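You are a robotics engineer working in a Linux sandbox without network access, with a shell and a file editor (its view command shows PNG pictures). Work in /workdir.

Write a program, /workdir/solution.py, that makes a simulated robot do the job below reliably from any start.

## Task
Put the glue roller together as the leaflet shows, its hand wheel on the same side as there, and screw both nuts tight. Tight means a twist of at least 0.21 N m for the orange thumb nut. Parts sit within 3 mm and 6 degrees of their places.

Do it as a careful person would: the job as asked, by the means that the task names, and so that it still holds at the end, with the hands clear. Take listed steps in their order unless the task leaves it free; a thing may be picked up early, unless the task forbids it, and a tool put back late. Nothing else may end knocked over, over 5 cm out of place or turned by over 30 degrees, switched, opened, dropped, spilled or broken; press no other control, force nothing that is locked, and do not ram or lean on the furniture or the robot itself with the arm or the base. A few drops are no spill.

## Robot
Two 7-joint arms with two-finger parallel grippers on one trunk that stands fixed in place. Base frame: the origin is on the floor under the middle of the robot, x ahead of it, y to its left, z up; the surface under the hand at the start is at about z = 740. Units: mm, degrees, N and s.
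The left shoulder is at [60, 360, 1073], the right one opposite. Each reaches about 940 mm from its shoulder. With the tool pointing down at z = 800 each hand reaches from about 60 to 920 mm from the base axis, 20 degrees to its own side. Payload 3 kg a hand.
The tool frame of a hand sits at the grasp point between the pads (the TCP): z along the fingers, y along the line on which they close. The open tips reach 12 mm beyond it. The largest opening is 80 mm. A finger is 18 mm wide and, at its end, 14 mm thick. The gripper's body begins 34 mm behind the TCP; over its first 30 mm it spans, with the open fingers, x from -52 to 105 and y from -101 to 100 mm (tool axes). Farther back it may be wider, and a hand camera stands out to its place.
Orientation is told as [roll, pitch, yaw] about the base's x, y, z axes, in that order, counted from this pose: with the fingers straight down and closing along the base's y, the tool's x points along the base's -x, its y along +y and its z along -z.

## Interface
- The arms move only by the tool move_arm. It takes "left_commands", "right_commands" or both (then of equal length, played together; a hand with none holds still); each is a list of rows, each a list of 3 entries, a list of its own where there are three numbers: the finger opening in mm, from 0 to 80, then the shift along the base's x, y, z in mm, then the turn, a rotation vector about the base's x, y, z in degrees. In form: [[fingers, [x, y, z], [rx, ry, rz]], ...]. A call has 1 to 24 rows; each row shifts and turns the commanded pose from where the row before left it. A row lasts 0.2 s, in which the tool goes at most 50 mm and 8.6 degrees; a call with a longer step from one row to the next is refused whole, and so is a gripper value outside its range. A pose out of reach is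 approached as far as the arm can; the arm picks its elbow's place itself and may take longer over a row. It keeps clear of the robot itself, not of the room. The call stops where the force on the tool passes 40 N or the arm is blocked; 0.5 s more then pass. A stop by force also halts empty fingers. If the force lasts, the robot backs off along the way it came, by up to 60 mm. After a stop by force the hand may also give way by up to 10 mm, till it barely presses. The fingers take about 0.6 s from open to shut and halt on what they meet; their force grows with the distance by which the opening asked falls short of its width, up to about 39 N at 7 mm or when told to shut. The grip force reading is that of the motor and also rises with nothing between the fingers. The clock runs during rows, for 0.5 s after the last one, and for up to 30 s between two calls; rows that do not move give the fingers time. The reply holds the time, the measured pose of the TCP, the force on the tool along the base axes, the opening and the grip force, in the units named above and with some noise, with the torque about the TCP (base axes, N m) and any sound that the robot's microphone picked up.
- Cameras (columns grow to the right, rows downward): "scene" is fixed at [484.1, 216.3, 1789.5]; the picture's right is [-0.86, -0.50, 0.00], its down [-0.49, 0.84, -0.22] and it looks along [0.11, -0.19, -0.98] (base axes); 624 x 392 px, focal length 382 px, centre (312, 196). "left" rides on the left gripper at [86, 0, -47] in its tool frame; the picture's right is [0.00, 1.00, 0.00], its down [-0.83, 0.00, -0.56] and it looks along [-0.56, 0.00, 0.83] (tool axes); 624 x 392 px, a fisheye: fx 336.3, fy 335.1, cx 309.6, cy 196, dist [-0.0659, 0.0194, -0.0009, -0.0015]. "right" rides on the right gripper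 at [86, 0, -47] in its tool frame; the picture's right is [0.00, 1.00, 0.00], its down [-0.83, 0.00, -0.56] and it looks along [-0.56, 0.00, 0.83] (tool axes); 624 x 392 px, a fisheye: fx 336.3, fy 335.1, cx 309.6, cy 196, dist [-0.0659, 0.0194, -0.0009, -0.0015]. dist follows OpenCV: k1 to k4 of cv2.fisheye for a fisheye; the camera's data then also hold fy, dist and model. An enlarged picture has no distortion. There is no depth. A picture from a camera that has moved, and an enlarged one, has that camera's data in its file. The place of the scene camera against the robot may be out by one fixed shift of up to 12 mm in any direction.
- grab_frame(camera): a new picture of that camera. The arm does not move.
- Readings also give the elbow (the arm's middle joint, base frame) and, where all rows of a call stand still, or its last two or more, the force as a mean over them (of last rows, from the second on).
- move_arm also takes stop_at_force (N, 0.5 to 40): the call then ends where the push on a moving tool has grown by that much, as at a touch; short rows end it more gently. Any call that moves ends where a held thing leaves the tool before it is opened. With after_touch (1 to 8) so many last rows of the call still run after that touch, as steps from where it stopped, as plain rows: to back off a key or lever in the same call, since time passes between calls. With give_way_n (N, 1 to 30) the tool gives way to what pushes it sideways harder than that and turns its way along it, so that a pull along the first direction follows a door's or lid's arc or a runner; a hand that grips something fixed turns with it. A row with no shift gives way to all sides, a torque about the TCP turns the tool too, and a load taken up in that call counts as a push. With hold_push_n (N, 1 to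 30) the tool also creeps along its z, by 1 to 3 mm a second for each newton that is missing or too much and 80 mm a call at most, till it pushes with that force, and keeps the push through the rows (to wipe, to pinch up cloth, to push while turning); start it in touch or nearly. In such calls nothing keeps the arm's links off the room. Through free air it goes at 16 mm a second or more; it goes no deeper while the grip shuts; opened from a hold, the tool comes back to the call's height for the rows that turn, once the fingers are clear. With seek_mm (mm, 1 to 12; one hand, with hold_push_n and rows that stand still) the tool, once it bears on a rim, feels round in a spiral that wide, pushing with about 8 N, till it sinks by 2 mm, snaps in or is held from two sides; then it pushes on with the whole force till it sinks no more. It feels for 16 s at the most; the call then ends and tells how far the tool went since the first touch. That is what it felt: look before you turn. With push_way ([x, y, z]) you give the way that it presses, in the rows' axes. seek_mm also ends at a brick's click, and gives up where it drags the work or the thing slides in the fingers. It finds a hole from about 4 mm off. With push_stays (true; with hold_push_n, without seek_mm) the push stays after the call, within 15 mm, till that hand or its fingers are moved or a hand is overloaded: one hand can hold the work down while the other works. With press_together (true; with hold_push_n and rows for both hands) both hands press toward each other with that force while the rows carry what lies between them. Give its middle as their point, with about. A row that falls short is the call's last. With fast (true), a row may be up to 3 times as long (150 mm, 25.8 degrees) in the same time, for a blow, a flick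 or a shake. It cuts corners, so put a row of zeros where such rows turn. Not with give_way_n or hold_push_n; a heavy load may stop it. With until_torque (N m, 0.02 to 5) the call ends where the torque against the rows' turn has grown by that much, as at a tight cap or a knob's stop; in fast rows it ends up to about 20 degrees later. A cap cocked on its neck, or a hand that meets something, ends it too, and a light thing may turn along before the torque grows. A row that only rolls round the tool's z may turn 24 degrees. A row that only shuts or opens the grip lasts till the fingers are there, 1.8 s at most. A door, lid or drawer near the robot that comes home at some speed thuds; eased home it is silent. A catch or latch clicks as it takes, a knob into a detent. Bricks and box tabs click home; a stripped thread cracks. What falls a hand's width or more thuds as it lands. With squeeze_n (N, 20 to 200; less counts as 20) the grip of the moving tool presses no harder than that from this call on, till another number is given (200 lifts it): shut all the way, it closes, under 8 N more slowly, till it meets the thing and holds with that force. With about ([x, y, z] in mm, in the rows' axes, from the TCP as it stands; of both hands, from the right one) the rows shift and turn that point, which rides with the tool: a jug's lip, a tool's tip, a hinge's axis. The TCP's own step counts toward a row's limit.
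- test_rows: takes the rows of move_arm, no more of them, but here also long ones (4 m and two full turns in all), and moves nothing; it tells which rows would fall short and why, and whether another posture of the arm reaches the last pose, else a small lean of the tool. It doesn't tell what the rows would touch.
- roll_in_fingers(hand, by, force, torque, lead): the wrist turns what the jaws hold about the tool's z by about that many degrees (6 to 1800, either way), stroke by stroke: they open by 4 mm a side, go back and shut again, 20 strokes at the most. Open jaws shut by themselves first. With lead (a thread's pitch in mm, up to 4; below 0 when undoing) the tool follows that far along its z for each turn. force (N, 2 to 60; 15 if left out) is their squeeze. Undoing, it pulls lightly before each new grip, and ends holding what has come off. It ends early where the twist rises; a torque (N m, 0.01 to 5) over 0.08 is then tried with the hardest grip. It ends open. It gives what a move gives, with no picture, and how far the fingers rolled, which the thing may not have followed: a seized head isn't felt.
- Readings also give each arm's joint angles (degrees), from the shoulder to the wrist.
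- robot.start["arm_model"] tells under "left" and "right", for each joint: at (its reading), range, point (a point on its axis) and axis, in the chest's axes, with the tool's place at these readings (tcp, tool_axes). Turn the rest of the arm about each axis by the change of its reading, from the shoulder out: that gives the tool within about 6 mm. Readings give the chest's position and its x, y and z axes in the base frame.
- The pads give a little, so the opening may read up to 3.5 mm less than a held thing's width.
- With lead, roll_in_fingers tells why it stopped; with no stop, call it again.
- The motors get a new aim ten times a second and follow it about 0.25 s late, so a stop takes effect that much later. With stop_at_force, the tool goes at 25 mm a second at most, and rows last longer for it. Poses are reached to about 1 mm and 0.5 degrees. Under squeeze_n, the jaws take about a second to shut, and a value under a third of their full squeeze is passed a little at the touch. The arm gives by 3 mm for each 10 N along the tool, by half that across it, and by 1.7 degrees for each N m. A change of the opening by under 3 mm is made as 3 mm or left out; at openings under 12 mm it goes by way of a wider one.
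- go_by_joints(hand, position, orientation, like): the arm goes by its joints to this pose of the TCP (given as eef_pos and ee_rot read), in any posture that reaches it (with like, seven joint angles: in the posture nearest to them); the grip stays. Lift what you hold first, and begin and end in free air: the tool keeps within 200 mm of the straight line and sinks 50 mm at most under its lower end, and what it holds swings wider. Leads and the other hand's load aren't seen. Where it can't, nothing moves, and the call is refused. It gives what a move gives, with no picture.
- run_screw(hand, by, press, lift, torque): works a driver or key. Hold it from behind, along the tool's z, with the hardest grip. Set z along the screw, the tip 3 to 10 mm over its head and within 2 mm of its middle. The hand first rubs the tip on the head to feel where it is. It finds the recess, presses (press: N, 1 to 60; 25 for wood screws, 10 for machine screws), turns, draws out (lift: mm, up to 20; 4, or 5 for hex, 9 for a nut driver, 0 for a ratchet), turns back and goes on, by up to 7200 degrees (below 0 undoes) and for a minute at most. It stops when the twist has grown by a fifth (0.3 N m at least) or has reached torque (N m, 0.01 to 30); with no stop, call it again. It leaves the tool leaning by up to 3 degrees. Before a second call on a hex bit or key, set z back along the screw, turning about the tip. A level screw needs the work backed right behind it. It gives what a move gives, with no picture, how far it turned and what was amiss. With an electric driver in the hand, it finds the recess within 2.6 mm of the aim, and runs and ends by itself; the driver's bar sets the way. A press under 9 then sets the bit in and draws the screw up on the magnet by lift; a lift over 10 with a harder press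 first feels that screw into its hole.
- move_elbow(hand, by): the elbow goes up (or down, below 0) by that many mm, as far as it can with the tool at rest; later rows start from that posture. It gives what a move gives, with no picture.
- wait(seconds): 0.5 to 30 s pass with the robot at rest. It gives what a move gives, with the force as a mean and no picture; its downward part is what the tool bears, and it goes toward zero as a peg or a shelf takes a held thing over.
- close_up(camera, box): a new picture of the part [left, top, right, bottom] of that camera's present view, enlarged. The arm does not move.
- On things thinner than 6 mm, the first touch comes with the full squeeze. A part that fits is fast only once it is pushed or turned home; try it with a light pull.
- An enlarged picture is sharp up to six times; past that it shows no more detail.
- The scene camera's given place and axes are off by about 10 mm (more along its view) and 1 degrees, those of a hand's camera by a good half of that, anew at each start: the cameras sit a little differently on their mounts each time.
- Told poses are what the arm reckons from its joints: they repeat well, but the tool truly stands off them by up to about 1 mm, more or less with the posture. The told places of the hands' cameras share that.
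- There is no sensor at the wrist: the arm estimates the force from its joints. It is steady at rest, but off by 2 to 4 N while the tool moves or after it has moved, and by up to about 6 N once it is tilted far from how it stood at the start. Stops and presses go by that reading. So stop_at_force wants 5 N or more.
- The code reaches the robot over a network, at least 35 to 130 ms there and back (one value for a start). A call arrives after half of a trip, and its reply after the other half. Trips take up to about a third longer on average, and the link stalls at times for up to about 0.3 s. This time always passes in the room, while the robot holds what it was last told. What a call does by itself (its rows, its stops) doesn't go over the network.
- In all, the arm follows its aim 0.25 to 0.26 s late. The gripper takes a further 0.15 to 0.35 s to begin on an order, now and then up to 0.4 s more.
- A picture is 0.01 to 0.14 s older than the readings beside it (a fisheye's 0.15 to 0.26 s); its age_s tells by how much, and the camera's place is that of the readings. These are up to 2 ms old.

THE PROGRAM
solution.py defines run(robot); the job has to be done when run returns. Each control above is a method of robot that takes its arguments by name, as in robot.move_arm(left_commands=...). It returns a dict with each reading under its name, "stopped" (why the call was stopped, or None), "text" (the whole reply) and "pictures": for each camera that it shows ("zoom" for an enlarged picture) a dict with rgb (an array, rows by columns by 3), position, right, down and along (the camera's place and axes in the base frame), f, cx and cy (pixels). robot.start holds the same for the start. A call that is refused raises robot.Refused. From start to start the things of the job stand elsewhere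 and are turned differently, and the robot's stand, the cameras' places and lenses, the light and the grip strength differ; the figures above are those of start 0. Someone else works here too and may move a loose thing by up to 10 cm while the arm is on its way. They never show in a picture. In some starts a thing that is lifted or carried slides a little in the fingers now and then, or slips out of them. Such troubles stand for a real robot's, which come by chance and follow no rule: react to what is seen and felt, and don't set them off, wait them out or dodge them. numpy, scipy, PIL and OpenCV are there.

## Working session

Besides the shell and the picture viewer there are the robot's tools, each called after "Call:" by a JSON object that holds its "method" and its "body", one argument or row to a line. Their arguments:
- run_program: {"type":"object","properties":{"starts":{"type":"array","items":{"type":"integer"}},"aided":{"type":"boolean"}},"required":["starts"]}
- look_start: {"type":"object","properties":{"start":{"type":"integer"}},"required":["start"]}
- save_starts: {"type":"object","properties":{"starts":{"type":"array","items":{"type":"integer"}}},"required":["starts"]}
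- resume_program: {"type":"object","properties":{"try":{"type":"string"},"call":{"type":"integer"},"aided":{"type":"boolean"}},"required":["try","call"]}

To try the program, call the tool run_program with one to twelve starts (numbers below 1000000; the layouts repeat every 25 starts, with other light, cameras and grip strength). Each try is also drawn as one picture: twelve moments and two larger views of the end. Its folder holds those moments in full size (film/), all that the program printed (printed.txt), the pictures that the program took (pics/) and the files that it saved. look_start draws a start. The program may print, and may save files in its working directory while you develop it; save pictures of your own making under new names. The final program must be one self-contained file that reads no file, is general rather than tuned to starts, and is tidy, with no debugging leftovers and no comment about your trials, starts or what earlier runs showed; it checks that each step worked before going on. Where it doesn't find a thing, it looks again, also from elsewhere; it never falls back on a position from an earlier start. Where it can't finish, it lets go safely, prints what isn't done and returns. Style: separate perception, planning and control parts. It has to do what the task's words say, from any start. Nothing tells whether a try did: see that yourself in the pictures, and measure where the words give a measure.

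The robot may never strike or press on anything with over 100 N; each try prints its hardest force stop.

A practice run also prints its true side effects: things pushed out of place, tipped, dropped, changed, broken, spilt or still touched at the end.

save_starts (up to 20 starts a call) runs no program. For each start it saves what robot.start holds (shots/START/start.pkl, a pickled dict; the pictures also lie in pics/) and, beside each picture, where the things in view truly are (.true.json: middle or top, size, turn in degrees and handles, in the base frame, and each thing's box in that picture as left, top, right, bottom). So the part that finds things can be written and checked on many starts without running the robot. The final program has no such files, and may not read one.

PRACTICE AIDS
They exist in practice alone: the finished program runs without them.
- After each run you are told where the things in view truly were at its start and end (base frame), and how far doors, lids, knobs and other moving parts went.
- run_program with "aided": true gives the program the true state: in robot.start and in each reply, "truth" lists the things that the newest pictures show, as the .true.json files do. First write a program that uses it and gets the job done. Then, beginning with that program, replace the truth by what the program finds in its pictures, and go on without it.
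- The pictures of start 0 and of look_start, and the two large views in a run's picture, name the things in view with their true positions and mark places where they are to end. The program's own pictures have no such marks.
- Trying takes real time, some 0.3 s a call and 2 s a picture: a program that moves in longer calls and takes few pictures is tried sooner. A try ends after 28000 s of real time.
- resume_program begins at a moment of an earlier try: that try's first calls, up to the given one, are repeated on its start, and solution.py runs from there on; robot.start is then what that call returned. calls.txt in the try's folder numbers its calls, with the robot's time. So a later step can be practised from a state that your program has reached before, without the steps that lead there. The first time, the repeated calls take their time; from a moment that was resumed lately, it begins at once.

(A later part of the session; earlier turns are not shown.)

Call:
{"method": "run_program", "body": {
  "starts": [714,715,716,717,718,719,720,721,722]
}}

```text
start 714: the program ran to its end; ended at 1430 s after 709 calls; force stops 0; side effects: none; picture: runs/052_start714/film.png
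truly, at the start (base frame, mm): glue roller frame middle [742.0, -17.0, 804.0], turned -96.0 degrees; glue trough middle [599.0, 236.0, 763.0], turned 33.0 degrees; steel glue roller middle [791.0, 256.0, 778.0], turned -94.0 degrees; rubber pressure roller middle [704.0, 275.0, 772.0], turned -94.0 degrees; bronze bottom bearing middle [739.0, -197.0, 757.0], turned -173.0 degrees; tall nylon bearing middle [814.0, -205.0, 769.0], turned 172.0 degrees; blue cap bearing middle [765.0, -366.0, 757.0], turned 118.0 degrees; bridge bar middle [714.0, -322.0, 752.0], turned -86.0 degrees; bronze bottom bearing middle [547.0, -365.0, 749.0], turned -101.0 degrees; tall nylon bearing middle [856.0, -289.0, 766.0], turned -100.0 degrees; blue cap bearing middle [819.0, -358.0, 757.0], turned -107.0 degrees; bridge bar middle [699.0, -407.0, 752.0], turned -4.0 degrees; feed table middle [592.0, -254.0, 760.0], turned 47.0 degrees; orange thumb nut middle [697.0, -269.0, 756.0], turned 158.0 degrees; orange thumb nut middle [620.0, -376.0, 756.0], turned -20.0 degrees; roller board middle [701.0, 265.0, 761.0], turned -94.0 degrees
truly, at the end (base frame, mm): glue roller frame middle [670.0, -14.0, 804.0], turned -61.0 degrees; glue trough middle [684.0, -5.0, 765.0], turned 119.0 degrees; steel glue roller middle [692.0, -16.0, 792.0], turned -61.0 degrees; rubber pressure roller middle [685.0, -5.0, 835.0], turned -61.0 degrees; bronze bottom bearing middle [650.0, 58.0, 783.0], turned 119.0 degrees; tall nylon bearing middle [650.0, 58.0, 813.0], turned 119.0 degrees; blue cap bearing middle [721.0, -68.0, 844.0], turned 119.0 degrees; bridge bar middle [651.0, 58.0, 857.0], turned -61.0 degrees; bronze bottom bearing middle [721.0, -68.0, 783.0], turned 119.0 degrees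; tall nylon bearing middle [721.0, -68.0, 813.0], turned -61.0 degrees; blue cap bearing middle [650.0, 58.0, 844.0], turned -61.0 degrees; bridge bar middle [721.0, -68.0, 857.0], turned -61.0 degrees; feed table middle [634.0, -33.0, 817.0], turned -61.0 degrees; orange thumb nut middle [668.0, 68.0, 869.0], turned -117.0 degrees; orange thumb nut middle [738.0, -58.0, 869.0], turned -62.0 degrees
A thumb nut is tight: it bore 0.73 N m.
A thumb nut is tight: it bore 0.68 N m.
The glue roller is put together and both nuts are tight.

start 715: the program ran to its end; ended at 1559 s after 783 calls; force stops 0; side effects: none; picture: runs/052_start715/film.png
truly, at the start (base frame, mm): glue roller frame middle [746.0, 29.0, 804.0], turned 149.0 degrees; glue trough middle [605.0, 313.0, 763.0], turned -172.0 degrees; steel glue roller middle [825.0, 274.0, 770.0], turned -81.0 degrees; rubber pressure roller middle [703.0, 310.0, 772.0], turned -93.0 degrees; bronze bottom bearing middle [684.0, -150.0, 757.0], turned -6.0 degrees; tall nylon bearing middle [796.0, -147.0, 769.0], turned -90.0 degrees; blue cap bearing middle [680.0, -326.0, 757.0], turned 174.0 degrees; bridge bar middle [547.0, -260.0, 744.0], turned 177.0 degrees; bronze bottom bearing middle [584.0, -379.0, 754.0], turned -11.0 degrees; tall nylon bearing middle [814.0, -196.0, 769.0], turned 155.0 degrees; blue cap bearing middle [849.0, -332.0, 754.0], turned -111.0 degrees; bridge bar middle [634.0, -363.0, 752.0], turned -27.0 degrees; feed table middle [620.0, -178.0, 760.0], turned -90.0 degrees; orange thumb nut middle [847.0, -268.0, 749.0], turned 174.0 degrees; orange thumb nut middle [741.0, -289.0, 756.0], turned -74.0 degrees; bearing board middle [708.0, -240.0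, 744.0], turned -90.0 degrees
truly, at the end (base frame, mm): glue roller frame middle [688.0, 29.0, 804.0], turned 125.0 degrees; glue trough middle [673.0, 19.0, 765.0], turned -56.0 degrees; steel glue roller middle [666.0, 29.0, 792.0], turned 124.0 degrees; rubber pressure roller middle [674.0, 18.0, 835.0], turned -55.0 degrees; bronze bottom bearing middle [713.0, -40.0, 783.0], turned -56.0 degrees; tall nylon bearing middle [714.0, -41.0, 813.0], turned 125.0 degrees; blue cap bearing middle [714.0, -41.0, 844.0], turned 125.0 degrees; bridge bar middle [632.0, 79.0, 857.0], turned 125.0 degrees; bronze bottom bearing middle [632.0, 78.0, 783.0], turned -56.0 degrees; tall nylon bearing middle [632.0, 78.0, 813.0], turned -55.0 degrees; blue cap bearing middle [632.0, 78.0, 844.0], turned -55.0 degrees; bridge bar middle [714.0, -40.0, 857.0], turned -55.0 degrees; feed table middle [721.0, 52.0, 817.0], turned 125.0 degrees; orange thumb nut middle [615.0, 67.0, 869.0], turned 39.0 degrees; orange thumb nut middle [697.0, -52.0, 869.0], turned 153.0 degrees
A thumb nut is tight: it bore 0.72 N m.
Setback: the thumb nut is not where it was.
A thumb nut is tight: it bore 0.75 N m.
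The glue roller is put together and both nuts are tight.

start 716: the program ran to its end; ended at 1606 s after 822 calls; force stops 0; side effects: none; picture: runs/052_start716/film.png
truly, at the start (base frame, mm): glue roller frame middle [774.0, -19.0, 804.0], turned -110.0 degrees; glue trough middle [567.0, 293.0, 762.0], turned 119.0 degrees; steel glue roller middle [798.0, 247.0, 778.0], turned -90.0 degrees; rubber pressure roller middle [710.0, 260.0, 772.0], turned -90.0 degrees; bronze bottom bearing middle [700.0, -228.0, 757.0], turned -87.0 degrees; tall nylon bearing middle [835.0, -187.0, 769.0], turned -129.0 degrees; blue cap bearing middle [796.0, -321.0, 757.0], turned -90.0 degrees; bridge bar middle [543.0, -312.0, 744.0], turned 60.0 degrees; bronze bottom bearing middle [854.0, -317.0, 753.0], turned 144.0 degrees; tall nylon bearing middle [829.0, -255.0, 769.0], turned -24.0 degrees; blue cap bearing middle [624.0, -342.0, 757.0], turned -147.0 degrees; bridge bar middle [713.0, -383.0, 752.0], turned -90.0 degrees; feed table middle [571.0, -194.0, 759.0], turned -41.0 degrees; orange thumb nut middle [643.0, -413.0, 756.0], turned 118.0 degrees; orange thumb nut middle [862.0, -373.0, 748.0], turned 52.0 degrees; roller board middle [708.0, 250.0, 761.0], turned -90.0 degrees
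truly, at the end (base frame, mm): glue roller frame middle [654.0, -12.0, 804.0], turned -88.0 degrees; glue trough middle [672.0, -12.0, 765.0], turned 92.0 degrees; steel glue roller middle [672.0, -24.0, 792.0], turned -88.0 degrees; rubber pressure roller middle [672.0, -11.0, 835.0], turned -87.0 degrees; bronze bottom bearing middle [669.0, 61.0, 783.0], turned 92.0 degrees; tall nylon bearing middle [675.0, -83.0, 813.0], turned -88.0 degrees; blue cap bearing middle [675.0, -83.0, 844.0], turned 92.0 degrees; bridge bar middle [675.0, -83.0, 857.0], turned 93.0 degrees; bronze bottom bearing middle [675.0, -83.0, 783.0], turned -88.0 degrees; tall nylon bearing middle [668.0, 61.0, 813.0], turned -87.0 degrees; blue cap bearing middle [668.0, 60.0, 844.0], turned 92.0 degrees; bridge bar middle [668.0, 60.0, 857.0], turned -88.0 degrees; feed table middle [614.0, -14.0, 817.0], turned -88.0 degrees; orange thumb nut middle [689.0, 61.0, 869.0], turned -139.0 degrees; orange thumb nut middle [695.0, -82.0, 869.0], turned -77.0 degrees
A thumb nut is tight: it bore 0.58 N m.
A thumb nut is tight: it bore 0.48 N m.
The glue roller is put together and both nuts are tight.

start 717: the program ran to its end; ended at 1604 s after 804 calls; force stops 0; side effects: none; picture: runs/052_start717/film.png
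truly, at the start (base frame, mm): glue roller frame middle [738.0, 30.0, 804.0], turned -90.0 degrees; glue trough middle [652.0, 432.0, 763.0], turned 90.0 degrees; steel glue roller middle [875.0, 387.0, 769.0], turned 30.0 degrees; rubber pressure roller middle [718.0, 350.0, 772.0], turned -97.0 degrees; bronze bottom bearing middle [685.0, -159.0, 757.0], turned -174.0 degrees; tall nylon bearing middle [875.0, -58.0, 761.0], turned 132.0 degrees; blue cap bearing middle [850.0, -322.0, 753.0], turned -87.0 degrees; bridge bar middle [713.0, -271.0, 752.0], turned -90.0 degrees; bronze bottom bearing middle [580.0, -258.0, 757.0], turned 152.0 degrees; tall nylon bearing middle [686.0, -229.0, 769.0], turned 89.0 degrees; blue cap bearing middle [825.0, -272.0, 757.0], turned -120.0 degrees; bridge bar middle [757.0, -345.0, 752.0], turned -21.0 degrees; feed table middle [583.0, -139.0, 760.0], turned 66.0 degrees; orange thumb nut middle [855.0, -199.0, 748.0], turned 83.0 degrees; orange thumb nut middle [620.0, -340.0, 756.0], turned -90.0 degrees; roller board middle [715.0, 340.0, 761.0], turned -97.0 degrees
truly, at the end (base frame, mm): glue roller frame middle [666.0, 30.0, 804.0], turned -54.0 degrees; glue trough middle [680.0, 40.0, 765.0], turned 126.0 degrees; steel glue roller middle [688.0, 30.0, 792.0], turned -54.0 degrees; rubber pressure roller middle [681.0, 40.0, 835.0], turned -54.0 degrees; bronze bottom bearing middle [639.0, 98.0, 783.0], turned 126.0 degrees; tall nylon bearing middle [723.0, -18.0, 813.0], turned 126.0 degrees; blue cap bearing middle [723.0, -19.0, 844.0], turned -54.0 degrees; bridge bar middle [722.0, -18.0, 857.0], turned -55.0 degrees; bronze bottom bearing middle [723.0, -18.0, 783.0], turned -54.0 degrees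; tall nylon bearing middle [639.0, 99.0, 813.0], turned -54.0 degrees; blue cap bearing middle [638.0, 99.0, 844.0], turned -55.0 degrees; bridge bar middle [638.0, 98.0, 857.0], turned -54.0 degrees; feed table middle [633.0, 6.0, 817.0], turned -54.0 degrees; orange thumb nut middle [739.0, -6.0, 869.0], turned -148.0 degrees; orange thumb nut middle [655.0, 110.0, 869.0], turned -143.0 degrees; roller board middle [715.0, 340.0, 761.0], turned -97.0 degrees
Setback: the right arm was stopped on its way: stopped in row 9 (right hand): the held thing left the tool; the commanded pose is now the measured one.
A thumb nut is tight: it bore 0.71 N m.
A thumb nut is tight: it bore 1.06 N m.
The glue roller is put together and both nuts are tight.

start 718: the program ran to its end; ended at 1308 s after 645 calls; force stops 0; side effects: none; picture: runs/052_start718/film.png
truly, at the start (base frame, mm): glue roller frame middle [665.0, -70.0, 804.0], turned 6.0 degrees; glue trough middle [597.0, 244.0, 763.0], turned 128.0 degrees; steel glue roller middle [792.0, 251.0, 778.0], turned -97.0 degrees; rubber pressure roller middle [706.0, 275.0, 772.0], turned -97.0 degrees; bronze bottom bearing middle [809.0, -450.0, 749.0], turned 74.0 degrees; tall nylon bearing middle [842.0, -199.0, 766.0], turned 82.0 degrees; blue cap bearing middle [842.0, -270.0, 756.0], turned 51.0 degrees; bridge bar middle [668.0, -322.0, 752.0], turned 53.0 degrees; bronze bottom bearing middle [748.0, -258.0, 757.0], turned -87.0 degrees; tall nylon bearing middle [870.0, -328.0, 761.0], turned 167.0 degrees; blue cap bearing middle [799.0, -370.0, 757.0], turned -116.0 degrees; bridge bar middle [775.0, -308.0, 752.0], turned -131.0 degrees; feed table middle [620.0, -228.0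, 760.0], turned -90.0 degrees; orange thumb nut middle [549.0, -304.0, 748.0], turned -177.0 degrees; orange thumb nut middle [558.0, -420.0, 748.0], turned 143.0 degrees; bearing board middle [708.0, -290.0, 744.0], turned -90.0 degrees
truly, at the end (base frame, mm): glue roller frame middle [665.0, -70.0, 804.0], turned 6.0 degrees; glue trough middle [663.0, -52.0, 765.0], turned -173.0 degrees; steel glue roller middle [676.0, -51.0, 792.0], turned 6.0 degrees; rubber pressure roller middle [664.0, -52.0, 835.0], turned 6.0 degrees; bronze bottom bearing middle [591.0, -60.0, 783.0], turned 6.0 degrees; tall nylon bearing middle [591.0, -60.0, 813.0], turned -174.0 degrees; blue cap bearing middle [735.0, -44.0, 844.0], turned -174.0 degrees; bridge bar middle [734.0, -44.0, 857.0], turned 6.0 degrees; bronze bottom bearing middle [734.0, -44.0, 783.0], turned 6.0 degrees; tall nylon bearing middle [734.0, -44.0, 813.0], turned -174.0 degrees; blue cap bearing middle [591.0, -60.0, 844.0], turned 7.0 degrees; bridge bar middle [591.0, -60.0, 857.0], turned -174.0 degrees; feed table middle [669.0, -110.0, 817.0], turned 6.0 degrees; orange thumb nut middle [732.0, -24.0, 869.0], turned 167.0 degrees; orange thumb nut middle [589.0, -40.0, 869.0], turned 107.0 degrees
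A thumb nut is tight: it bore 0.44 N m.
A thumb nut is tight: it bore 0.43 N m.
The glue roller is put together and both nuts are tight.

start 719: the program ran to its end; ended at 1506 s after 759 calls; force stops 0; side effects: none; picture: runs/052_start719/film.png
truly, at the start (base frame, mm): glue roller frame middle [740.0, -28.0, 804.0], turned -109.0 degrees; glue trough middle [568.0, 363.0, 763.0], turned 68.0 degrees; steel glue roller middle [864.0, 344.0, 766.0], turned -127.0 degrees; rubber pressure roller middle [700.0, 295.0, 772.0], turned -89.0 degrees; bronze bottom bearing middle [740.0, -193.0, 757.0], turned -94.0 degrees; tall nylon bearing middle [846.0, -199.0, 766.0], turned 73.0 degrees; blue cap bearing middle [848.0, -297.0, 754.0], turned -120.0 degrees; bridge bar middle [734.0, -254.0, 752.0], turned 83.0 degrees; bronze bottom bearing middle [706.0, -397.0, 757.0], turned 143.0 degrees; tall nylon bearing middle [767.0, -305.0, 769.0], turned 153.0 degrees; blue cap bearing middle [849.0, -356.0, 754.0], turned -40.0 degrees; bridge bar middle [616.0, -373.0, 752.0], turned -102.0 degrees; feed table middle [640.0, -248.0, 760.0], turned -100.0 degrees; orange thumb nut middle [713.0, -340.0, 756.0], turned -20.0 degrees; orange thumb nut middle [544.0, -302.0, 748.0], turned -79.0 degrees; roller board middle [699.0, 284.0, 761.0], turned -89.0 degrees
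truly, at the end (base frame, mm): glue roller frame middle [660.0, -23.0, 804.0], turned -70.0 degrees; glue trough middle [677.0, -17.0, 765.0], turned 110.0 degrees; steel glue roller middle [682.0, -29.0, 792.0], turned -70.0 degrees; rubber pressure roller middle [677.0, -17.0, 835.0], turned -70.0 degrees; bronze bottom bearing middle [653.0, 51.0, 783.0], turned 110.0 degrees; tall nylon bearing middle [701.0, -85.0, 813.0], turned 110.0 degrees; blue cap bearing middle [652.0, 51.0, 844.0], turned -70.0 degrees; bridge bar middle [653.0, 51.0, 857.0], turned 110.0 degrees; bronze bottom bearing middle [701.0, -84.0, 783.0], turned 110.0 degrees; tall nylon bearing middle [652.0, 51.0, 813.0], turned 110.0 degrees; blue cap bearing middle [701.0, -85.0, 844.0], turned -70.0 degrees; bridge bar middle [701.0, -84.0, 857.0], turned -70.0 degrees; feed table middle [622.0, -36.0, 817.0], turned -70.0 degrees; orange thumb nut middle [672.0, 58.0, 869.0], turned -20.0 degrees; orange thumb nut middle [720.0, -78.0, 869.0], turned 40.0 degrees
A thumb nut is tight: it bore 0.48 N m.
A thumb nut is tight: it bore 0.45 N m.
The glue roller is put together and both nuts are tight.

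start 720: the program ran to its end; ended at 1532 s after 783 calls; force stops 1, the hardest at 40 N; side effects: none; picture: runs/052_start720/film.png
truly, at the start (base frame, mm): glue roller frame middle [756.0, -77.0, 804.0], turned -78.0 degrees; glue trough middle [610.0, 147.0, 763.0], turned -16.0 degrees; steel glue roller middle [789.0, 178.0, 778.0], turned -89.0 degrees; rubber pressure roller middle [701.0, 189.0, 772.0], turned -89.0 degrees; bronze bottom bearing middle [713.0, -247.0, 757.0], turned -90.0 degrees; tall nylon bearing middle [796.0, -247.0, 769.0], turned -90.0 degrees; blue cap bearing middle [562.0, -376.0, 752.0], turned 64.0 degrees; bridge bar middle [639.0, -385.0, 752.0], turned 86.0 degrees; bronze bottom bearing middle [854.0, -365.0, 753.0], turned -54.0 degrees; tall nylon bearing middle [717.0, -420.0, 769.0], turned -50.0 degrees; blue cap bearing middle [765.0, -421.0, 757.0], turned 4.0 degrees; bridge bar middle [571.0, -457.0, 748.0], turned -172.0 degrees; feed table middle [577.0, -281.0, 760.0], turned -31.0 degrees; orange thumb nut middle [822.0, -421.0, 756.0], turned -17.0 degrees; orange thumb nut middle [732.0, -314.0, 756.0], turned -25.0 degrees; roller board middle [699.0, 179.0, 761.0], turned -89.0 degrees
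truly, at the end (base frame, mm): glue roller frame middle [652.0, -71.0, 804.0], turned -91.0 degrees; glue trough middle [671.0, -71.0, 765.0], turned -92.0 degrees; steel glue roller middle [670.0, -84.0, 792.0], turned -91.0 degrees; rubber pressure roller middle [671.0, -71.0, 835.0], turned -91.0 degrees; bronze bottom bearing middle [672.0, 0.0, 783.0], turned 89.0 degrees; tall nylon bearing middle [669.0, -144.0, 813.0], turned -91.0 degrees; blue cap bearing middle [669.0, -144.0, 844.0], turned -91.0 degrees; bridge bar middle [672.0, 0.0, 857.0], turned -91.0 degrees; bronze bottom bearing middle [669.0, -144.0, 783.0], turned 89.0 degrees; tall nylon bearing middle [672.0, 1.0, 813.0], turned -91.0 degrees; blue cap bearing middle [672.0, 1.0, 844.0], turned -91.0 degrees; bridge bar middle [669.0, -144.0, 857.0], turned 90.0 degrees; feed table middle [612.0, -70.0, 817.0], turned -91.0 degrees; orange thumb nut middle [689.0, -144.0, 869.0], turned 56.0 degrees; orange thumb nut middle [692.0, 0.0, 869.0], turned -58.0 degrees; base unit drawer middle [200.0, 691.0, 739.0], slid to 0.0 (shut 0.0, open 445.0)
truly, parts that move: base unit drawer slides from 0 (shut) to 445 (open) mm: 0 at the start, 0 to 0 on the way, 0 at the end
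Setback: the fingers did not close on the bronze bearing.
Setback: the right arm was stopped on its way: stopped in row 5 (right hand): the held thing left the tool; the commanded pose is now the measured one.
A thumb nut is tight: it bore 0.52 N m.
A thumb nut is tight: it bore 0.54 N m.
The glue roller is put together and both nuts are tight.

start 721: the program ran to its end; ended at 1517 s after 757 calls; force stops 0; side effects: none; picture: runs/052_start721/film.png
truly, at the start (base frame, mm): glue roller frame middle [770.0, 3.0, 804.0], turned -90.0 degrees; glue trough middle [575.0, 243.0, 763.0], turned 158.0 degrees; steel glue roller middle [785.0, 257.0, 778.0], turned -89.0 degrees; rubber pressure roller middle [697.0, 268.0, 772.0], turned -89.0 degrees; bronze bottom bearing middle [739.0, -210.0, 757.0], turned -106.0 degrees; tall nylon bearing middle [877.0, -124.0, 761.0], turned 28.0 degrees; blue cap bearing middle [770.0, -365.0, 757.0], turned 146.0 degrees; bridge bar middle [692.0, -378.0, 752.0], turned -84.0 degrees; bronze bottom bearing middle [619.0, -348.0, 757.0], turned 84.0 degrees; tall nylon bearing middle [796.0, -259.0, 769.0], turned -90.0 degrees; blue cap bearing middle [562.0, -411.0, 753.0], turned -90.0 degrees; bridge bar middle [871.0, -360.0, 744.0], turned 123.0 degrees; feed table middle [604.0, -236.0, 760.0], turned -12.0 degrees; orange thumb nut middle [547.0, -352.0, 748.0], turned -150.0 degrees; orange thumb nut middle [700.0, -302.0, 756.0], turned -105.0 degrees; roller board middle [695.0, 258.0, 761.0], turned -89.0 degrees
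truly, at the end (base frame, mm): glue roller frame middle [676.0, -17.0, 804.0], turned -66.0 degrees; glue trough middle [692.0, -10.0, 765.0], turned -67.0 degrees; steel glue roller middle [697.0, -21.0, 792.0], turned -66.0 degrees; rubber pressure roller middle [692.0, -9.0, 835.0], turned -66.0 degrees; bronze bottom bearing middle [664.0, 56.0, 783.0], turned 114.0 degrees; tall nylon bearing middle [721.0, -75.0, 813.0], turned 114.0 degrees; blue cap bearing middle [663.0, 57.0, 844.0], turned 114.0 degrees; bridge bar middle [663.0, 56.0, 857.0], turned 113.0 degrees; bronze bottom bearing middle [721.0, -75.0, 783.0], turned -66.0 degrees; tall nylon bearing middle [663.0, 57.0, 813.0], turned -66.0 degrees; blue cap bearing middle [721.0, -75.0, 844.0], turned 114.0 degrees; bridge bar middle [721.0, -75.0, 857.0], turned 113.0 degrees; feed table middle [639.0, -33.0, 817.0], turned -67.0 degrees; orange thumb nut middle [740.0, -67.0, 869.0], turned -15.0 degrees; orange thumb nut middle [682.0, 65.0, 869.0], turned -142.0 degrees
A thumb nut is tight: it bore 0.37 N m.
A thumb nut is tight: it bore 0.39 N m.
The glue roller is put together and both nuts are tight.

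start 722: the program ran to its end; ended at 1410 s after 705 calls; force stops 0; side effects: none; picture: runs/052_start722/film.png
truly, at the start (base frame, mm): glue roller frame middle [791.0, -89.0, 804.0], turned -82.0 degrees; glue trough middle [625.0, 308.0, 763.0], turned 83.0 degrees; steel glue roller middle [835.0, 233.0, 770.0], turned -153.0 degrees; rubber pressure roller middle [701.0, 221.0, 772.0], turned -100.0 degrees; bronze bottom bearing middle [634.0, -503.0, 749.0], turned 70.0 degrees; tall nylon bearing middle [827.0, -254.0, 769.0], turned -75.0 degrees; blue cap bearing middle [864.0, -406.0, 749.0], turned 47.0 degrees; bridge bar middle [735.0, -398.0, 752.0], turned -78.0 degrees; bronze bottom bearing middle [736.0, -343.0, 757.0], turned -114.0 degrees; tall nylon bearing middle [799.0, -434.0, 769.0], turned -6.0 degrees; blue cap bearing middle [677.0, -371.0, 757.0], turned -9.0 degrees; bridge bar middle [561.0, -465.0, 749.0], turned -94.0 degrees; feed table middle [651.0, -258.0, 760.0], turned 96.0 degrees; orange thumb nut middle [546.0, -354.0, 748.0], turned 149.0 degrees; orange thumb nut middle [592.0, -421.0, 756.0], turned -36.0 degrees; roller board middle [697.0, 212.0, 761.0], turned -100.0 degrees
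truly, at the end (base frame, mm): glue roller frame middle [670.0, -50.0, 804.0], turned -92.0 degrees; glue trough middle [688.0, -51.0, 765.0], turned 88.0 degrees; steel glue roller middle [688.0, -64.0, 792.0], turned -92.0 degrees; rubber pressure roller middle [688.0, -51.0, 835.0], turned -92.0 degrees; bronze bottom bearing middle [687.0, -123.0, 783.0], turned -91.0 degrees; tall nylon bearing middle [687.0, -123.0, 813.0], turned -92.0 degrees; blue cap bearing middle [686.0, -123.0, 844.0], turned -92.0 degrees; bridge bar middle [691.0, 21.0, 857.0], turned -92.0 degrees; bronze bottom bearing middle [690.0, 21.0, 783.0], turned 88.0 degrees; tall nylon bearing middle [690.0, 21.0, 813.0], turned -92.0 degrees; blue cap bearing middle [690.0, 21.0, 844.0], turned 88.0 degrees; bridge bar middle [686.0, -122.0, 857.0], turned -91.0 degrees; feed table middle [630.0, -49.0, 817.0], turned -92.0 degrees; orange thumb nut middle [707.0, -123.0, 869.0], turned -115.0 degrees; orange thumb nut middle [711.0, 21.0, 869.0], turned -53.0 degrees; base unit drawer middle [200.0, 691.0, 739.0], slid to 0.0 (shut 0.0, open 445.0)
truly, parts that move: base unit drawer slides from 0 (shut) to 445 (open) mm: 0 at the start, 0 to 0 on the way, 0 at the end
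A thumb nut is tight: it bore 0.70 N m.
A thumb nut is tight: it bore 0.61 N m.
The glue roller is put together and both nuts are tight.
```

```bash
cd /workdir && ls runs/052_start720 && grep -n -i "force\|stopp" runs/052_start720/calls.txt | head -20; sed -n 1,5p runs/052_start720/calls.txt | cut -c1-250
```

```text
calls.txt
film
film.png
pics
printed.txt
solution.py
1 2.4 s move_arm
2 4.2 s move_arm
3 5.2 s wait
4 5.3 s close_up
5 9.4 s move_arm
```

View /workdir/runs/052_start720/film.png

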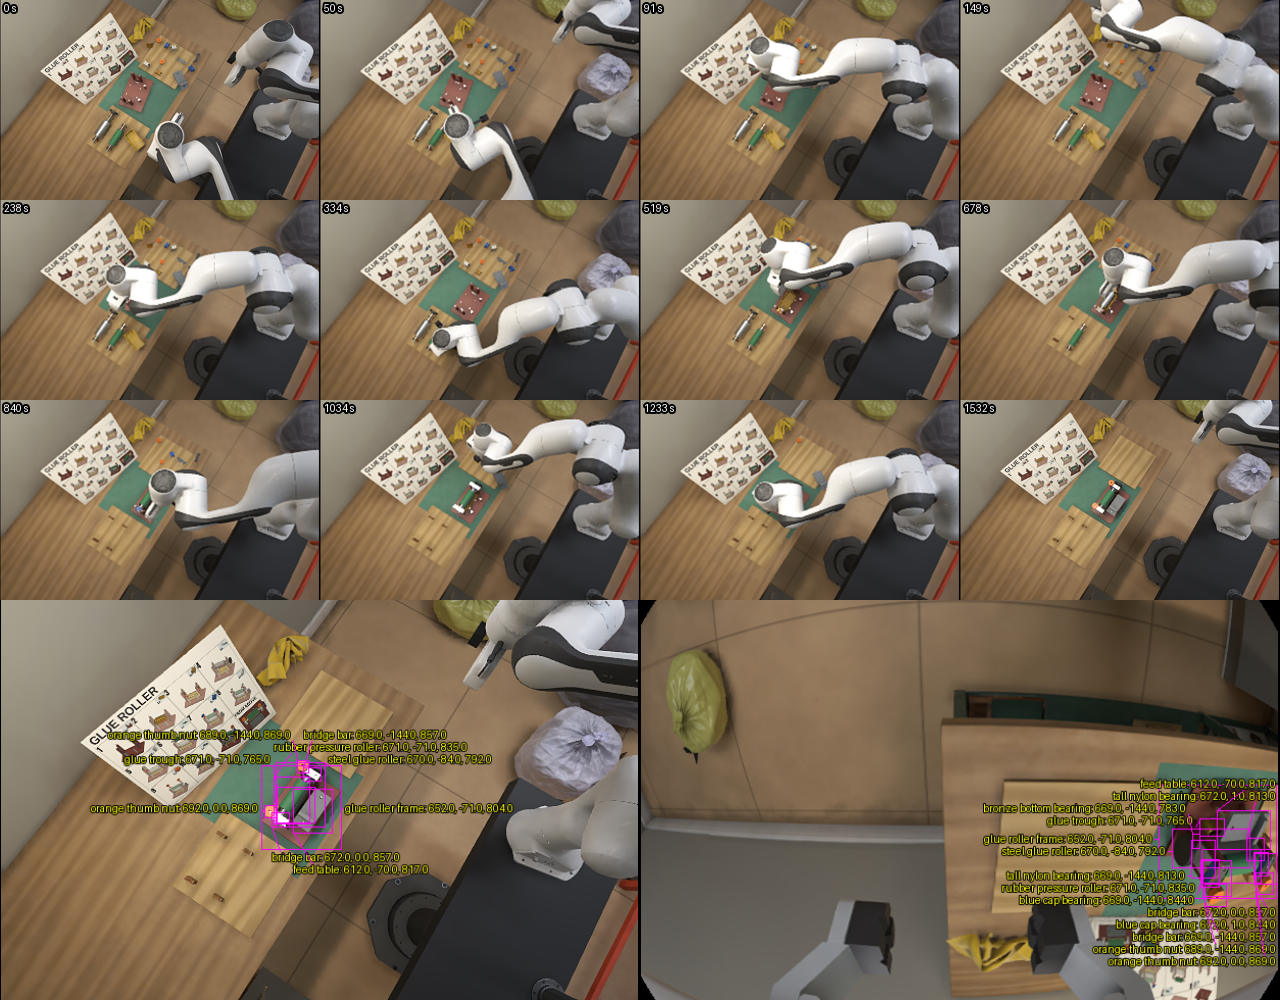

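```bash
cd /workdir && ls runs/052_start720/pics | wc -l; ls runs/052_start720/pics | grep png | head -150 | tr '\n' ' '; awk '$2>380 && $2<680' runs/052_start720/calls.txt | awk '{printf "%s:%s:%s  ", $1,$2,$4}'; echo; cat sheet.py; cat runs/052_start720/pics/$(ls runs/052_start720/pics | grep json | sed -n 40p)
```

```text
332
000_left.png 000_right.png 000_scene.png 005_zoom.png 009_zoom.png 014_zoom.png 019_zoom.png 025_zoom.png 029_zoom.png 034_zoom.png 038_zoom.png 043_zoom.png 047_zoom.png 050_zoom.png 057_zoom.png 062_zoom.png 066_zoom.png 070_zoom.png 076_zoom.png 080_zoom.png 085_zoom.png 089_zoom.png 092_zoom.png 096_zoom.png 099_zoom.png 100_zoom.png 101_zoom.png 102_zoom.png 104_zoom.png 105_zoom.png 106_zoom.png 107_zoom.png 108_zoom.png 109_zoom.png 110_zoom.png 114_zoom.png 115_zoom.png 116_zoom.png 117_zoom.png 118_zoom.png 119_zoom.png 120_zoom.png 121_zoom.png 123_zoom.png 128_zoom.png 129_zoom.png 130_zoom.png 131_zoom.png 132_zoom.png 136_zoom.png 137_zoom.png 143_zoom.png 144_zoom.png 148_zoom.png 149_zoom.png 153_zoom.png 156_zoom.png 165_zoom.png 177_zoom.png 182_zoom.png 185_zoom.png 191_zoom.png 205_zoom.png 208_zoom.png 212_zoom.png 218_zoom.png 231_zoom.png 235_zoom.png 238_zoom.png 244_zoom.png 252_zoom.png 255_zoom.png 261_zoom.png 269_zoom.png 276_zoom.png 284_zoom.png 290_zoom.png 294_zoom.png 303_zoom.png 309_zoom.png 323_zoom.png 328_zoom.png 332_zoom.png 335_zoom.png 338_zoom.png 342_zoom.png 348_zoom.png 356_zoom.png 360_zoom.png 365_zoom.png 369_zoom.png 373_zoom.png 377_zoom.png 385_zoom.png 392_zoom.png 400_zoom.png 405_zoom.png 409_zoom.png 418_zoom.png 427_zoom.png 435_zoom.png 438_zoom.png 442_zoom.png 451_zoom.png 456_zoom.png 464_zoom.png 468_zoom.png 471_zoom.png 475_zoom.png 483_zoom.png 491_zoom.png 499_zoom.png 502_zoom.png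 506_zoom.png 514_zoom.png 523_zoom.png 531_zoom.png 535_zoom.png 539_zoom.png 548_zoom.png 554_zoom.png 562_zoom.png 572_zoom.png 576_zoom.png 579_zoom.png 582_zoom.png 585_zoom.png 589_zoom.png 595_zoom.png 604_zoom.png 607_zoom.png 611_zoom.png 619_zoom.png 626_zoom.png 635_zoom.png 640_zoom.png 644_zoom.png 653_zoom.png 658_zoom.png 667_zoom.png 670_zoom.png 673_zoom.png 677_zoom.png 681_zoom.png 689_zoom.png 694_zoom.png 703_zoom.png 707_zoom.png 710_zoom.png 714_zoom.png 236:382.6:move_arm  237:383.7:wait  238:383.8:close_up  239:385.1:move_arm  240:386.7:move_arm  241:387.9:move_arm  242:389.2:move_arm  243:390.6:move_arm  244:392.0:move_arm  245:393.1:wait  246:393.1:close_up  247:398.7:move_arm  248:400.1:move_arm  249:401.3:move_elbow  250:402.4:wait  251:402.5:close_up  252:403.5:move_arm  253:405.7:move_arm  254:406.7:wait  255:406.8:close_up  256:409.2:move_arm  257:411.6:move_arm  258:412.9:move_arm  259:414.1:move_arm  260:416.5:move_arm  261:420.5:move_arm  262:421.6:wait  263:421.6:close_up  264:426.9:move_arm  265:430.9:move_arm  266:432.1:move_elbow  267:436.9:move_arm  268:438.0:wait  269:438.1:close_up  270:439.5:move_arm  271:441.1:move_arm  272:442.3:move_arm  273:443.6:move_arm  274:444.6:move_arm  275:446.9:move_arm  276:448.0:wait  277:449.1:wait  278:454.2:move_arm  279:458.8:move_arm  280:459.7:move_elbow  281:460.7:wait  282:460.8:close_up  283:466.4:move_arm  284:467.4:move_elbow  285:468.5:wait  286:468.6:close_up  287:471.5:move_arm  288:472.4:move_elbow  289:473.5:wait  290:473.5:close_up  291:479.4:move_arm  292:480.5:wait  293:480.6:close_up  294:482.7:move_arm  295:483.7:wait  296:483.8:close_up  297:488.4:move_arm  298:489.3:move_elbow  299:490.4:wait  300:490.5:close_up  301:493.1:move_arm  302:496.0:move_arm  303:501.0:move_arm  304:502.1:wait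  305:502.1:close_up  306:503.4:move_arm  307:505.0:move_arm  308:506.2:move_arm  309:507.3:move_arm  310:508.7:move_arm  311:510.1:move_arm  312:511.2:wait  313:511.2:close_up  314:516.3:move_arm  315:517.4:move_elbow  316:518.5:wait  317:518.5:close_up  318:519.5:move_arm  319:521.6:move_arm  320:522.7:wait  321:522.8:close_up  322:523.7:move_arm  323:524.5:move_arm  324:525.5:wait  325:525.6:close_up  326:526.6:move_arm  327:527.4:move_arm  328:528.4:wait  329:528.6:close_up  330:529.6:move_arm  331:530.3:move_arm  332:531.4:wait  333:531.5:close_up  334:533.8:move_arm  335:535.8:move_arm  336:537.0:move_arm  337:537.9:move_arm  338:540.1:move_arm  339:543.9:move_arm  340:545.0:wait  341:545.1:close_up  342:546.9:move_arm  343:551.1:move_arm  344:555.9:move_arm  345:560.1:move_arm  346:561.1:wait  347:561.2:close_up  348:562.7:move_arm  349:564.3:move_arm  350:565.5:move_arm  351:567.1:move_arm  352:568.5:move_arm  353:569.9:move_arm  354:571.0:wait  355:571.0:close_up  356:574.8:move_arm  357:575.7:move_elbow  358:576.7:wait  359:576.8:close_up  360:577.8:move_arm  361:583.0:move_arm  362:584.0:wait  363:584.1:close_up  364:586.5:move_arm  365:587.3:move_arm  366:589.6:move_arm  367:591.0:move_arm  368:593.0:move_arm  369:595.4:move_arm  370:599.8:move_arm  371:600.9:wait  372:600.9:close_up  373:604.5:move_arm  374:609.9:move_arm  375:611.3:move_arm  376:612.4:move_elbow  377:615.8:move_arm  378:619.8:move_arm  379:620.8:wait  380:620.9:close_up  381:622.4:move_arm  382:624.0:move_arm  383:625.1:move_arm  384:626.3:move_arm  385:627.7:move_arm  386:629.1:move_arm  387:630.1:wait  388:630.2:close_up  389:635.3:move_arm  390:636.4:wait  391:636.5:close_up  392:637.4:move_arm  393:639.6:move_arm  394:640.7:wait  395:640.7:close_up  396:643.1:move_arm  397:646.4:move_arm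  398:647.8:move_arm  399:649.0:move_arm  400:651.2:move_arm  401:653.2:move_arm  402:654.2:wait  403:654.3:close_up  404:656.5:move_arm  405:659.7:move_arm  406:663.5:move_arm  407:664.6:wait  408:664.6:close_up  409:665.9:move_arm  410:667.5:move_arm  411:668.7:move_arm  412:669.9:move_arm  413:671.2:move_arm  414:672.6:move_arm  415:673.7:wait  416:673.8:close_up  417:676.8:move_arm  418:677.9:wait  419:677.9:close_up  420:679.1:move_arm  
import cv2,sys,numpy as np
def sheet(files,out,cols=3,scale=1,labels=None):
    ims=[]
    for i,f in enumerate(files):
        im=cv2.imread(f) if isinstance(f,str) else f
        if scale!=1: im=cv2.resize(im,None,fx=scale,fy=scale,interpolation=cv2.INTER_AREA if scale<1 else cv2.INTER_CUBIC)
        im=im.copy()
        t=labels[i] if labels else (f[-40:] if isinstance(f,str) else str(i))
        cv2.putText(im,t,(3,14),0,0.45,(0,0,0),3);cv2.putText(im,t,(3,14),0,0.45,(0,255,255),1)
        ims.append(im)
    h=max(i.shape[0] for i in ims);w=max(i.shape[1] for i in ims)
    rows=(len(ims)+cols-1)//cols
    S=np.zeros((rows*h,cols*w,3),np.uint8)
    for i,im in enumerate(ims):
        r,c=divmod(i,cols);S[r*h:r*h+im.shape[0],c*w:c*w+im.shape[1]]=im
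    cv2.imwrite(out,S)
if __name__=='__main__':
    sheet(sys.argv[4:],sys.argv[1],int(sys.argv[2]),float(sys.argv[3]))
{"position": [800.1, -274.4, 1007.3], "right": [0.9841, 0.1778, -0.0043], "down": [0.1496, -0.814, 0.5613], "along": [0.0962, -0.553, -0.8276], "f": 1158.1, "cx": 803.4, "cy": 517.5, "age_s": 0.198}
```

```bash
cd /workdir && cat src/40_control.py; cat hooks.py
```

```text
# ======================================================================================
# Control: one arm's moves, grip and pictures
# ======================================================================================
class Setback(Exception):
    """A step did not work out; it may be tried again after a new look."""


class Hopeless(Exception):
    """The job can't be finished."""


class Arm:
    """Keeps the pose that the arm was last told (aim), what it reads, and what it holds."""

    def __init__(self, robot, side):
        self.robot, self.side = robot, side
        start = robot.start
        chest = pose(start["chest position"], np.array(start["chest axes"]).T)
        self.kinematics = Kinematics(start["arm_model"][side], chest)
        self.read(start)
        self.aim, self.opening, self.first_joints = self.tool, min(self.gap, FULL_OPENING), self.joints
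        self.camera = Camera(start["pictures"][side], self.tool)
        self.load, self.grasp, self.origin = None, None, None

    def read(self, reply):
        def value(name):
            return np.array(reply[f"{self.side}_{name}"], float)

        rotation = Rotation.from_euler("xyz", value("ee_rot"), degrees=True).as_matrix()
        self.tool = pose(value("eef_pos"), rotation) @ DOWN
        self.gap, self.force, self.moment = float(value("finger_gap")), value("contact_force"), value("moment")
        self.joints = value("joint angles")
        self.stopped, self.report, self.steady = reply["stopped"], reply["text"], False

    @property
    def hand(self):
        return hand_solids(round(self.gap), round(self.gap))

    @property
    def wound_up(self):
        return abs(self.joints[2]) > 40

    def bodies(self):
        return [(self.hand, np.eye(4))] + ([(self.load.solids, inverse(self.grasp.tool))] if self.load else [])

    def _call(self, control, **arguments):
        try:
            self.read(getattr(self.robot, control)(**arguments))
        except self.robot.Refused as refusal:
            raise Setback(f"{control} was refused: {refusal}") from refusal

    def _send(self, rows, **options):
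        """Play rows; False if the arm stopped or fell short."""
        self._call("move_arm", **{f"{self.side}_commands": rows}, **options)
        return not self.stopped and "out of reach" not in self.report

    def follow(self, way, step=45.0, **options):
        """Go through these poses in rows of at most `step` mm; False if the arm did not get there."""
        rows = []
        for goal in way:
            start = self.aim
            distance, angle = difference(start, goal)
            count = int(max(distance / step, angle / 8.3)) + 1
            for share in np.arange(1, count + 1) / count:
                between = blend(start, goal, share)
                move = (between[:3, 3] - self.aim[:3, 3]).round(1)
                spin = rotation_vector(between @ inverse(self.aim))
                rows.append([self.opening, move.tolist(), spin.tolist()])
                self.aim = pose(self.aim[:3, 3] + move, between[:3, :3])
        for first in range(0, len(rows), 24):
            if not self._send(rows[first:first + 24], **options):
                self.aim = self.tool
                return False
        return True

    def feel_to(self, goal, step=5.0, force=12.0):
        """Go there slowly; False at a touch. The force is only estimated, so a stop counts if it comes twice."""
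        return any(self.follow([goal], step, stop_at_force=float(force)) for _ in range(2))

    def feel_for_seat(self):
        """With the held part on a rim: circle, pressing lightly, till it slips in; give how far it sank."""
        level = self.tool[2, 3]
        self._send([[self.opening, [0, 0, 0], [0, 0, 0]]] * 3, hold_push_n=8.0, seek_mm=3.0, push_way=[0, 0, -1])
        self.aim = self.tool
        return level - self.tool[2, 3]

    def set_fingers(self, opening):
        self.opening = float(np.clip(opening, 0, FULL_OPENING))
        self._send([[self.opening, [0, 0, 0], [0, 0, 0]]])

    def holds(self):
        return self.load is not None and -4.5 < self.gap - self.grasp.width < 3

    def check_hold(self):
        if not self.holds():
            raise Setback(f"the {self.load.kind.name} is no longer held as it was")

    def screw(self, **options):
        self._call("roll_in_fingers", hand=self.side, **options)
        self.aim, self.opening = self.tool, min(self.gap, FULL_OPENING)

    def raise_elbow(self):
        """The elbow drifts aside from move to move, and the plans count on it being up."""
        if abs(self.joints[2]) > 15:
            self._call("move_elbow", hand=self.side, by=200)

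    def unwind_to(self, goal):
        """In free air: go there by the joints, into a posture like the first one."""
        angles = Rotation.from_matrix((goal @ DOWN)[:3, :3]).as_euler("xyz", degrees=True)
        self._call("go_by_joints", hand=self.side, position=goal[:3, 3].tolist(), orientation=angles.tolist(),
                   like=self.first_joints.tolist())
        self.aim = self.tool

    def settle(self):
        if not self.steady:
            self.read(self.robot.wait(seconds=0.5))
            self.steady = True

    def photograph(self, point, radius):
        """An enlarged picture of what lies within the radius round a point."""
        self.settle()
        view = self.tool @ self.camera.mount @ self.camera.correction
        seen = apply(inverse(view), point)
        middle = np.clip(self.camera.pixels(seen), 30, PICTURE_SIZE - 30)
        half = max(50.0, self.camera.focal[0] * np.arctan(radius / np.linalg.norm(seen)))
        box = np.r_[np.maximum(middle - half, 0), np.minimum(middle + half, PICTURE_SIZE)]
        shot = self.robot.close_up(camera=self.side, box=box.astype(int).tolist())["pictures"]["zoom"]
        self.camera.note(shot, self.tool)
        return Picture(shot, self.camera, self.hand)
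# ---- development hooks (never in the final file)
import pickle as _pickle, time as _time, sys as _sys, traceback as _tb
np.set_printoptions(precision=1, suppress=True, linewidth=200)
_LOG = dict(pictures=[], events=[], truth={})
_T0 = _time.time()
if __name__ != 'lib': _sys.stdout = open('log.txt', 'w', buffering=1)
_STATE = dict(calls=0, time=0.0)
def _show(T): return f'{T[:3,3]} {Rotation.from_matrix(T[:3,:3]).as_euler("xyz",degrees=True)}'
class _Spy:
    def __init__(s, robot):
        s._r = robot; s.start = robot.start; s.Refused = robot.Refused; s._note(robot.start)
        s.start = dict(s.start); s.start['pictures'] = dict(s.start.get('pictures') or {})
        for side in ('left', 'right'): s.start['pictures'].setdefault(side, dict(f=1, cx=0, cy=0, position=[0, 0, 0], right=[1, 0, 0], down=[0, 1, 0], along=[0, 0, 1]))
    def _note(s, r):
        for t in r.get('truth', []) or []:
            _LOG['truth'][(t['name'], tuple(t['centre']))] = (_STATE['calls'], t)
    def __getattr__(s, n):
        f = getattr(s._r, n)
        def g(**k):
            r = f(**k); _STATE['calls'] += 1; _STATE['time'] = r.get('time', _STATE['time']); s._note(r)
            if n == 'go_by_joints': _say('UNWIND')
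            if r.get('stopped'): _say('STOPPED', n, r['stopped'][:150].replace('the force on the tool changed by as much as was asked; the commanded pose now lies on the row', 'touch|').split('|')[0])
            for l in r['text'].split('\n'):
                if n == 'move_elbow' or 'joints allow' in l or not l.strip() or l[:30] in (r.get('stopped') or ''): continue
                if ': ' not in l[:26] and n != 'close_up' or 'sound' in l or 'reach' in l: _say('   TEXT', l[:400])
            return r
        return g
_photograph = Arm.photograph
def _photo(self, point, radius):
    p = _photograph(self, point, radius); p.number = len(_LOG['pictures'])
    _LOG['pictures'].append(dict(call=_STATE['calls'], side=self.side, told=p.told, tool=p.tool, gap=self.gap, focal=p.focal, middle=p.middle,
        point=np.array(point), radius=radius, correction=self.camera.correction.copy(), certainty=self.camera.certainty.copy(), aim=self.aim, read=self.tool, mount=self.camera.mount, cast=self.camera.cast))
    return p
Arm.photograph = _photo
_fit, _search, _calibrate = fit, search, calibrate
_DEPTH = [0]
def _record(what, kind, m, pictures, **k):
    _LOG['events'].append(dict(what=what, kind=kind.name, pose=m.pose.copy(), score=m.score, seen=m.seen, tint=m.tint, pictures=[p.number for p in pictures], **k))
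    _say(f'  {what} {kind.name} p{[p.number for p in pictures]} {m.score:.2f} seen {m.seen:.2f} tint {m.tint:.2f} {_show(m.pose)}', k.get('note', ''))
def fit(kind, start, pictures, *a, **k):
    m = _fit(kind, start, pictures, *a, **k)
    if not _DEPTH[0]:
        d = inverse(start) @ m.pose
        _record('fit', kind, m, pictures, start=start.copy(), note=f'moved {d[:3,3]} {rotation_vector(d)}')
    return m
def search(kind, seeds, pictures, *a, **k):
    _DEPTH[0] += 1
    try: m = _search(kind, seeds, pictures, *a, **k)
    finally: _DEPTH[0] -= 1
    _record('search', kind, m, pictures, seeds=np.array(seeds))
    return m
_best_fit = best_fit
def best_fit(kind, starts, pictures, *a, **k):
    _DEPTH[0] += 1
    try: m = _best_fit(kind, starts, pictures, *a, **k)
    finally: _DEPTH[0] -= 1
    d = inverse(starts[0]) @ m.pose
    _record('best', kind, m, pictures, start=starts[0].copy(), note=f'n{len(starts)} moved {d[:3,3]} {rotation_vector(d)}')
    return m
def calibrate(pictures, *a):
    m = _calibrate(pictures, *a); c = pictures[0].camera; sd = np.sqrt(np.diag(np.linalg.inv(c.certainty)))
    _say('calibrated', c.correction[:3, 3], rotation_vector(c.correction), 'sd', sd[:3], np.degrees(sd[3:]), 'cast', 100 * c.cast)
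    return m
_patches_in = Bench.patches_in
def _pi(self, tiles):
    r = _patches_in(self, tiles); pictures = [t.pictures[0] for t in tiles]
    _LOG['events'].append(dict(what='patches', pictures=[p.number for p in pictures], things=[(t.kind.name, t.pose.copy()) for t in self.others()]))
    _say('patches', ' | '.join(f'{p.colour} {p.centre[0]:.0f},{p.centre[1]:.0f} a{p.area:.0f}' for p in r))
    return r
Bench.patches_in = _pi
def _dump(bench):
    _LOG['things'] = [(t.kind.name, t.pose, STEPS.index(t.step) if t.step else None) for t in bench.things]
    _LOG['cameras'] = {a.side: (a.camera.correction, a.camera.certainty, a.camera.mount) for a in bench.arms}
    _pickle.dump(_LOG, open('log.pkl', 'wb'))
_STATES = {}
def _state(bench, name):
    _STATES[name] = dict(call=_STATE['calls'], things=[(t.kind.name, t.pose.copy(), STEPS.index(t.step) if t.step else None) for t in bench.things],
        arms={a.side: dict(camera=dict(a.camera.__dict__), aim=a.aim, opening=a.opening, load=bench.things.index(a.load) if a.load else None,
              grasp=a.grasp and (a.grasp.tool, a.grasp.width), origin=a.origin) for a in bench.arms})
    _LOG['states'] = _STATES; _LOG.setdefault('first', _STATES[name]['things']); _say('STATE', name, 'rss', __import__('resource').getrusage(0).ru_maxrss // 1024); _dump(bench)
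def _restore(bench, blob):
    import base64
    s = _pickle.loads(base64.b64decode(blob)); kinds = {k.name: k for k in (FRAME, LEAFLET, *BOARDS, *PARTS)}
    bench.things = [Thing(kinds[n], T, STEPS[k] if k is not None else None) for n, T, k in s['things']]; _STATE['calls'] = s['call']
    for a in bench.arms:
        d = s['arms'][a.side]; a.camera.__dict__.update(d['camera']); a.aim, a.opening = (d['aim'], d['opening']) if d['aim'] is not None else (a.aim, a.opening)
        a.load = bench.things[d['load']] if d['load'] is not None else None; a.grasp = d['grasp'] and Grasp(*d['grasp']); a.origin = d.get('origin')
def _wrap(cls, name, before=None, after=None):
    f = getattr(cls, name)
    def g(*a, **k):
        if before: _say(name, before(*a, **k))
        r = f(*a, **k)
        try:
            if after: _say(name, '->', after(r, *a, **k))
        except Exception as e: _say('hook', name, e)
        return r
    setattr(cls, name, g)
def _lean(T): return f'{angle_between(T[:3,2],-EZ):.0f}'
_wrap(Handler, 'take', lambda s, t, arm, g, st: f'{t.kind.name} {t.centre} {arm.side} w{g.width:.0f} tcp{g.tool[:3,3]} lean {_lean(st.tool)} open {st.opening:.0f} cost {g.cost:.1f}+{st.cost:.1f}',
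      lambda r, s, t, arm, g, st: f'gap {arm.gap} F{arm.force} M{arm.moment} tcp{arm.grasp.tool[:3,3]}')
_wrap(Handler, 'pick_up', None, lambda r, s, t, p: f'gap {p.arm.gap} F{p.arm.force} M{p.arm.moment} tcp{p.arm.grasp.tool[:3,3]} {rotation_vector(p.arm.grasp.tool @ DOWN)} x{t.pose[:3,0]}')
_wrap(Handler, 'line_up', None, lambda r, s, arm, step: f'{step.kind.name} lean {_lean(r[0].tool)} fall {r[0].fall:.1f} open {r[0].opening:.0f} cost {r[0].cost:.1f} depth {r[1]:.1f}')
_wrap(Handler, 'put_down', lambda s, arm, st: arm.load.kind.name, lambda r, s, arm, st: f'{arm.tool[:3,3]}')
_wrap(Handler, 'misfit', None, lambda m, s, arm, *a: f'{apply(m, arm.load.centre) - arm.load.centre} {rotation_vector(m)}')
_wrap(Handler, 'lower', None, lambda r, s, arm, d, *a: f'{d:.1f} left {r:.1f} F{arm.force}')
_wrap(Handler, 'drag', lambda s, arm, g, st, poses: f'{flat(poses[0])} to {flat(poses[-1])}', lambda r, s, *a: f'{flat(s.bench.frame.pose)}')
_wrap(Handler, 'slide', lambda s, t, arm, g, st, move: f'{t.kind.name} {t.centre} {move} lean {_lean(st.tool)} {"tow" if g else "rake"}')
_wrap(Handler, 'tighten', None, lambda r, *a: f'{r:.2f}')
_wrap(Handler, 'centre_on_nut', None, lambda r, *a: f'{r:.1f}')
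_wrap(Arm, 'screw', None, lambda r, s, **k: f"{k['by']:.0f} {k['torque']} " + ' '.join(l for l in s.report.split('\n') if l.startswith(('fingers rolled', 'strokes'))) + f' F{s.force}')
_wrap(Bench, 'inspect', None, lambda r, s, arm, t, step: f'{t.kind.name} {t.step is step} {r:.2f}')
_wrap(Arm, 'feel_for_seat', None, lambda r, s: f'{r:.1f} {s.stopped[:90]}')
_send = Arm._send
def _snd(self, rows, **o):
    r = _send(self, rows, **o)
    with open('moves.txt', 'a') as f:
        print(_STATE['calls'], self.side[0], len(rows), np.sum([x[1] for x in rows], 0).round(1), np.sum([x[2] for x in rows], 0).round(1), 'open', round(rows[-1][0]), o, '| at', self.tool[:3, 3], 'lag', (self.tool[:3, 3] - self.aim[:3, 3]).round(1),
              rotation_vector(self.tool @ inverse(self.aim)).round(1), 'F', self.force, 'M', self.moment, self.moment[2], 'gap', self.gap, 'q', self.joints.round().astype(int), (self.stopped or '')[:20], file=f)
    return r
Arm._send = _snd
```

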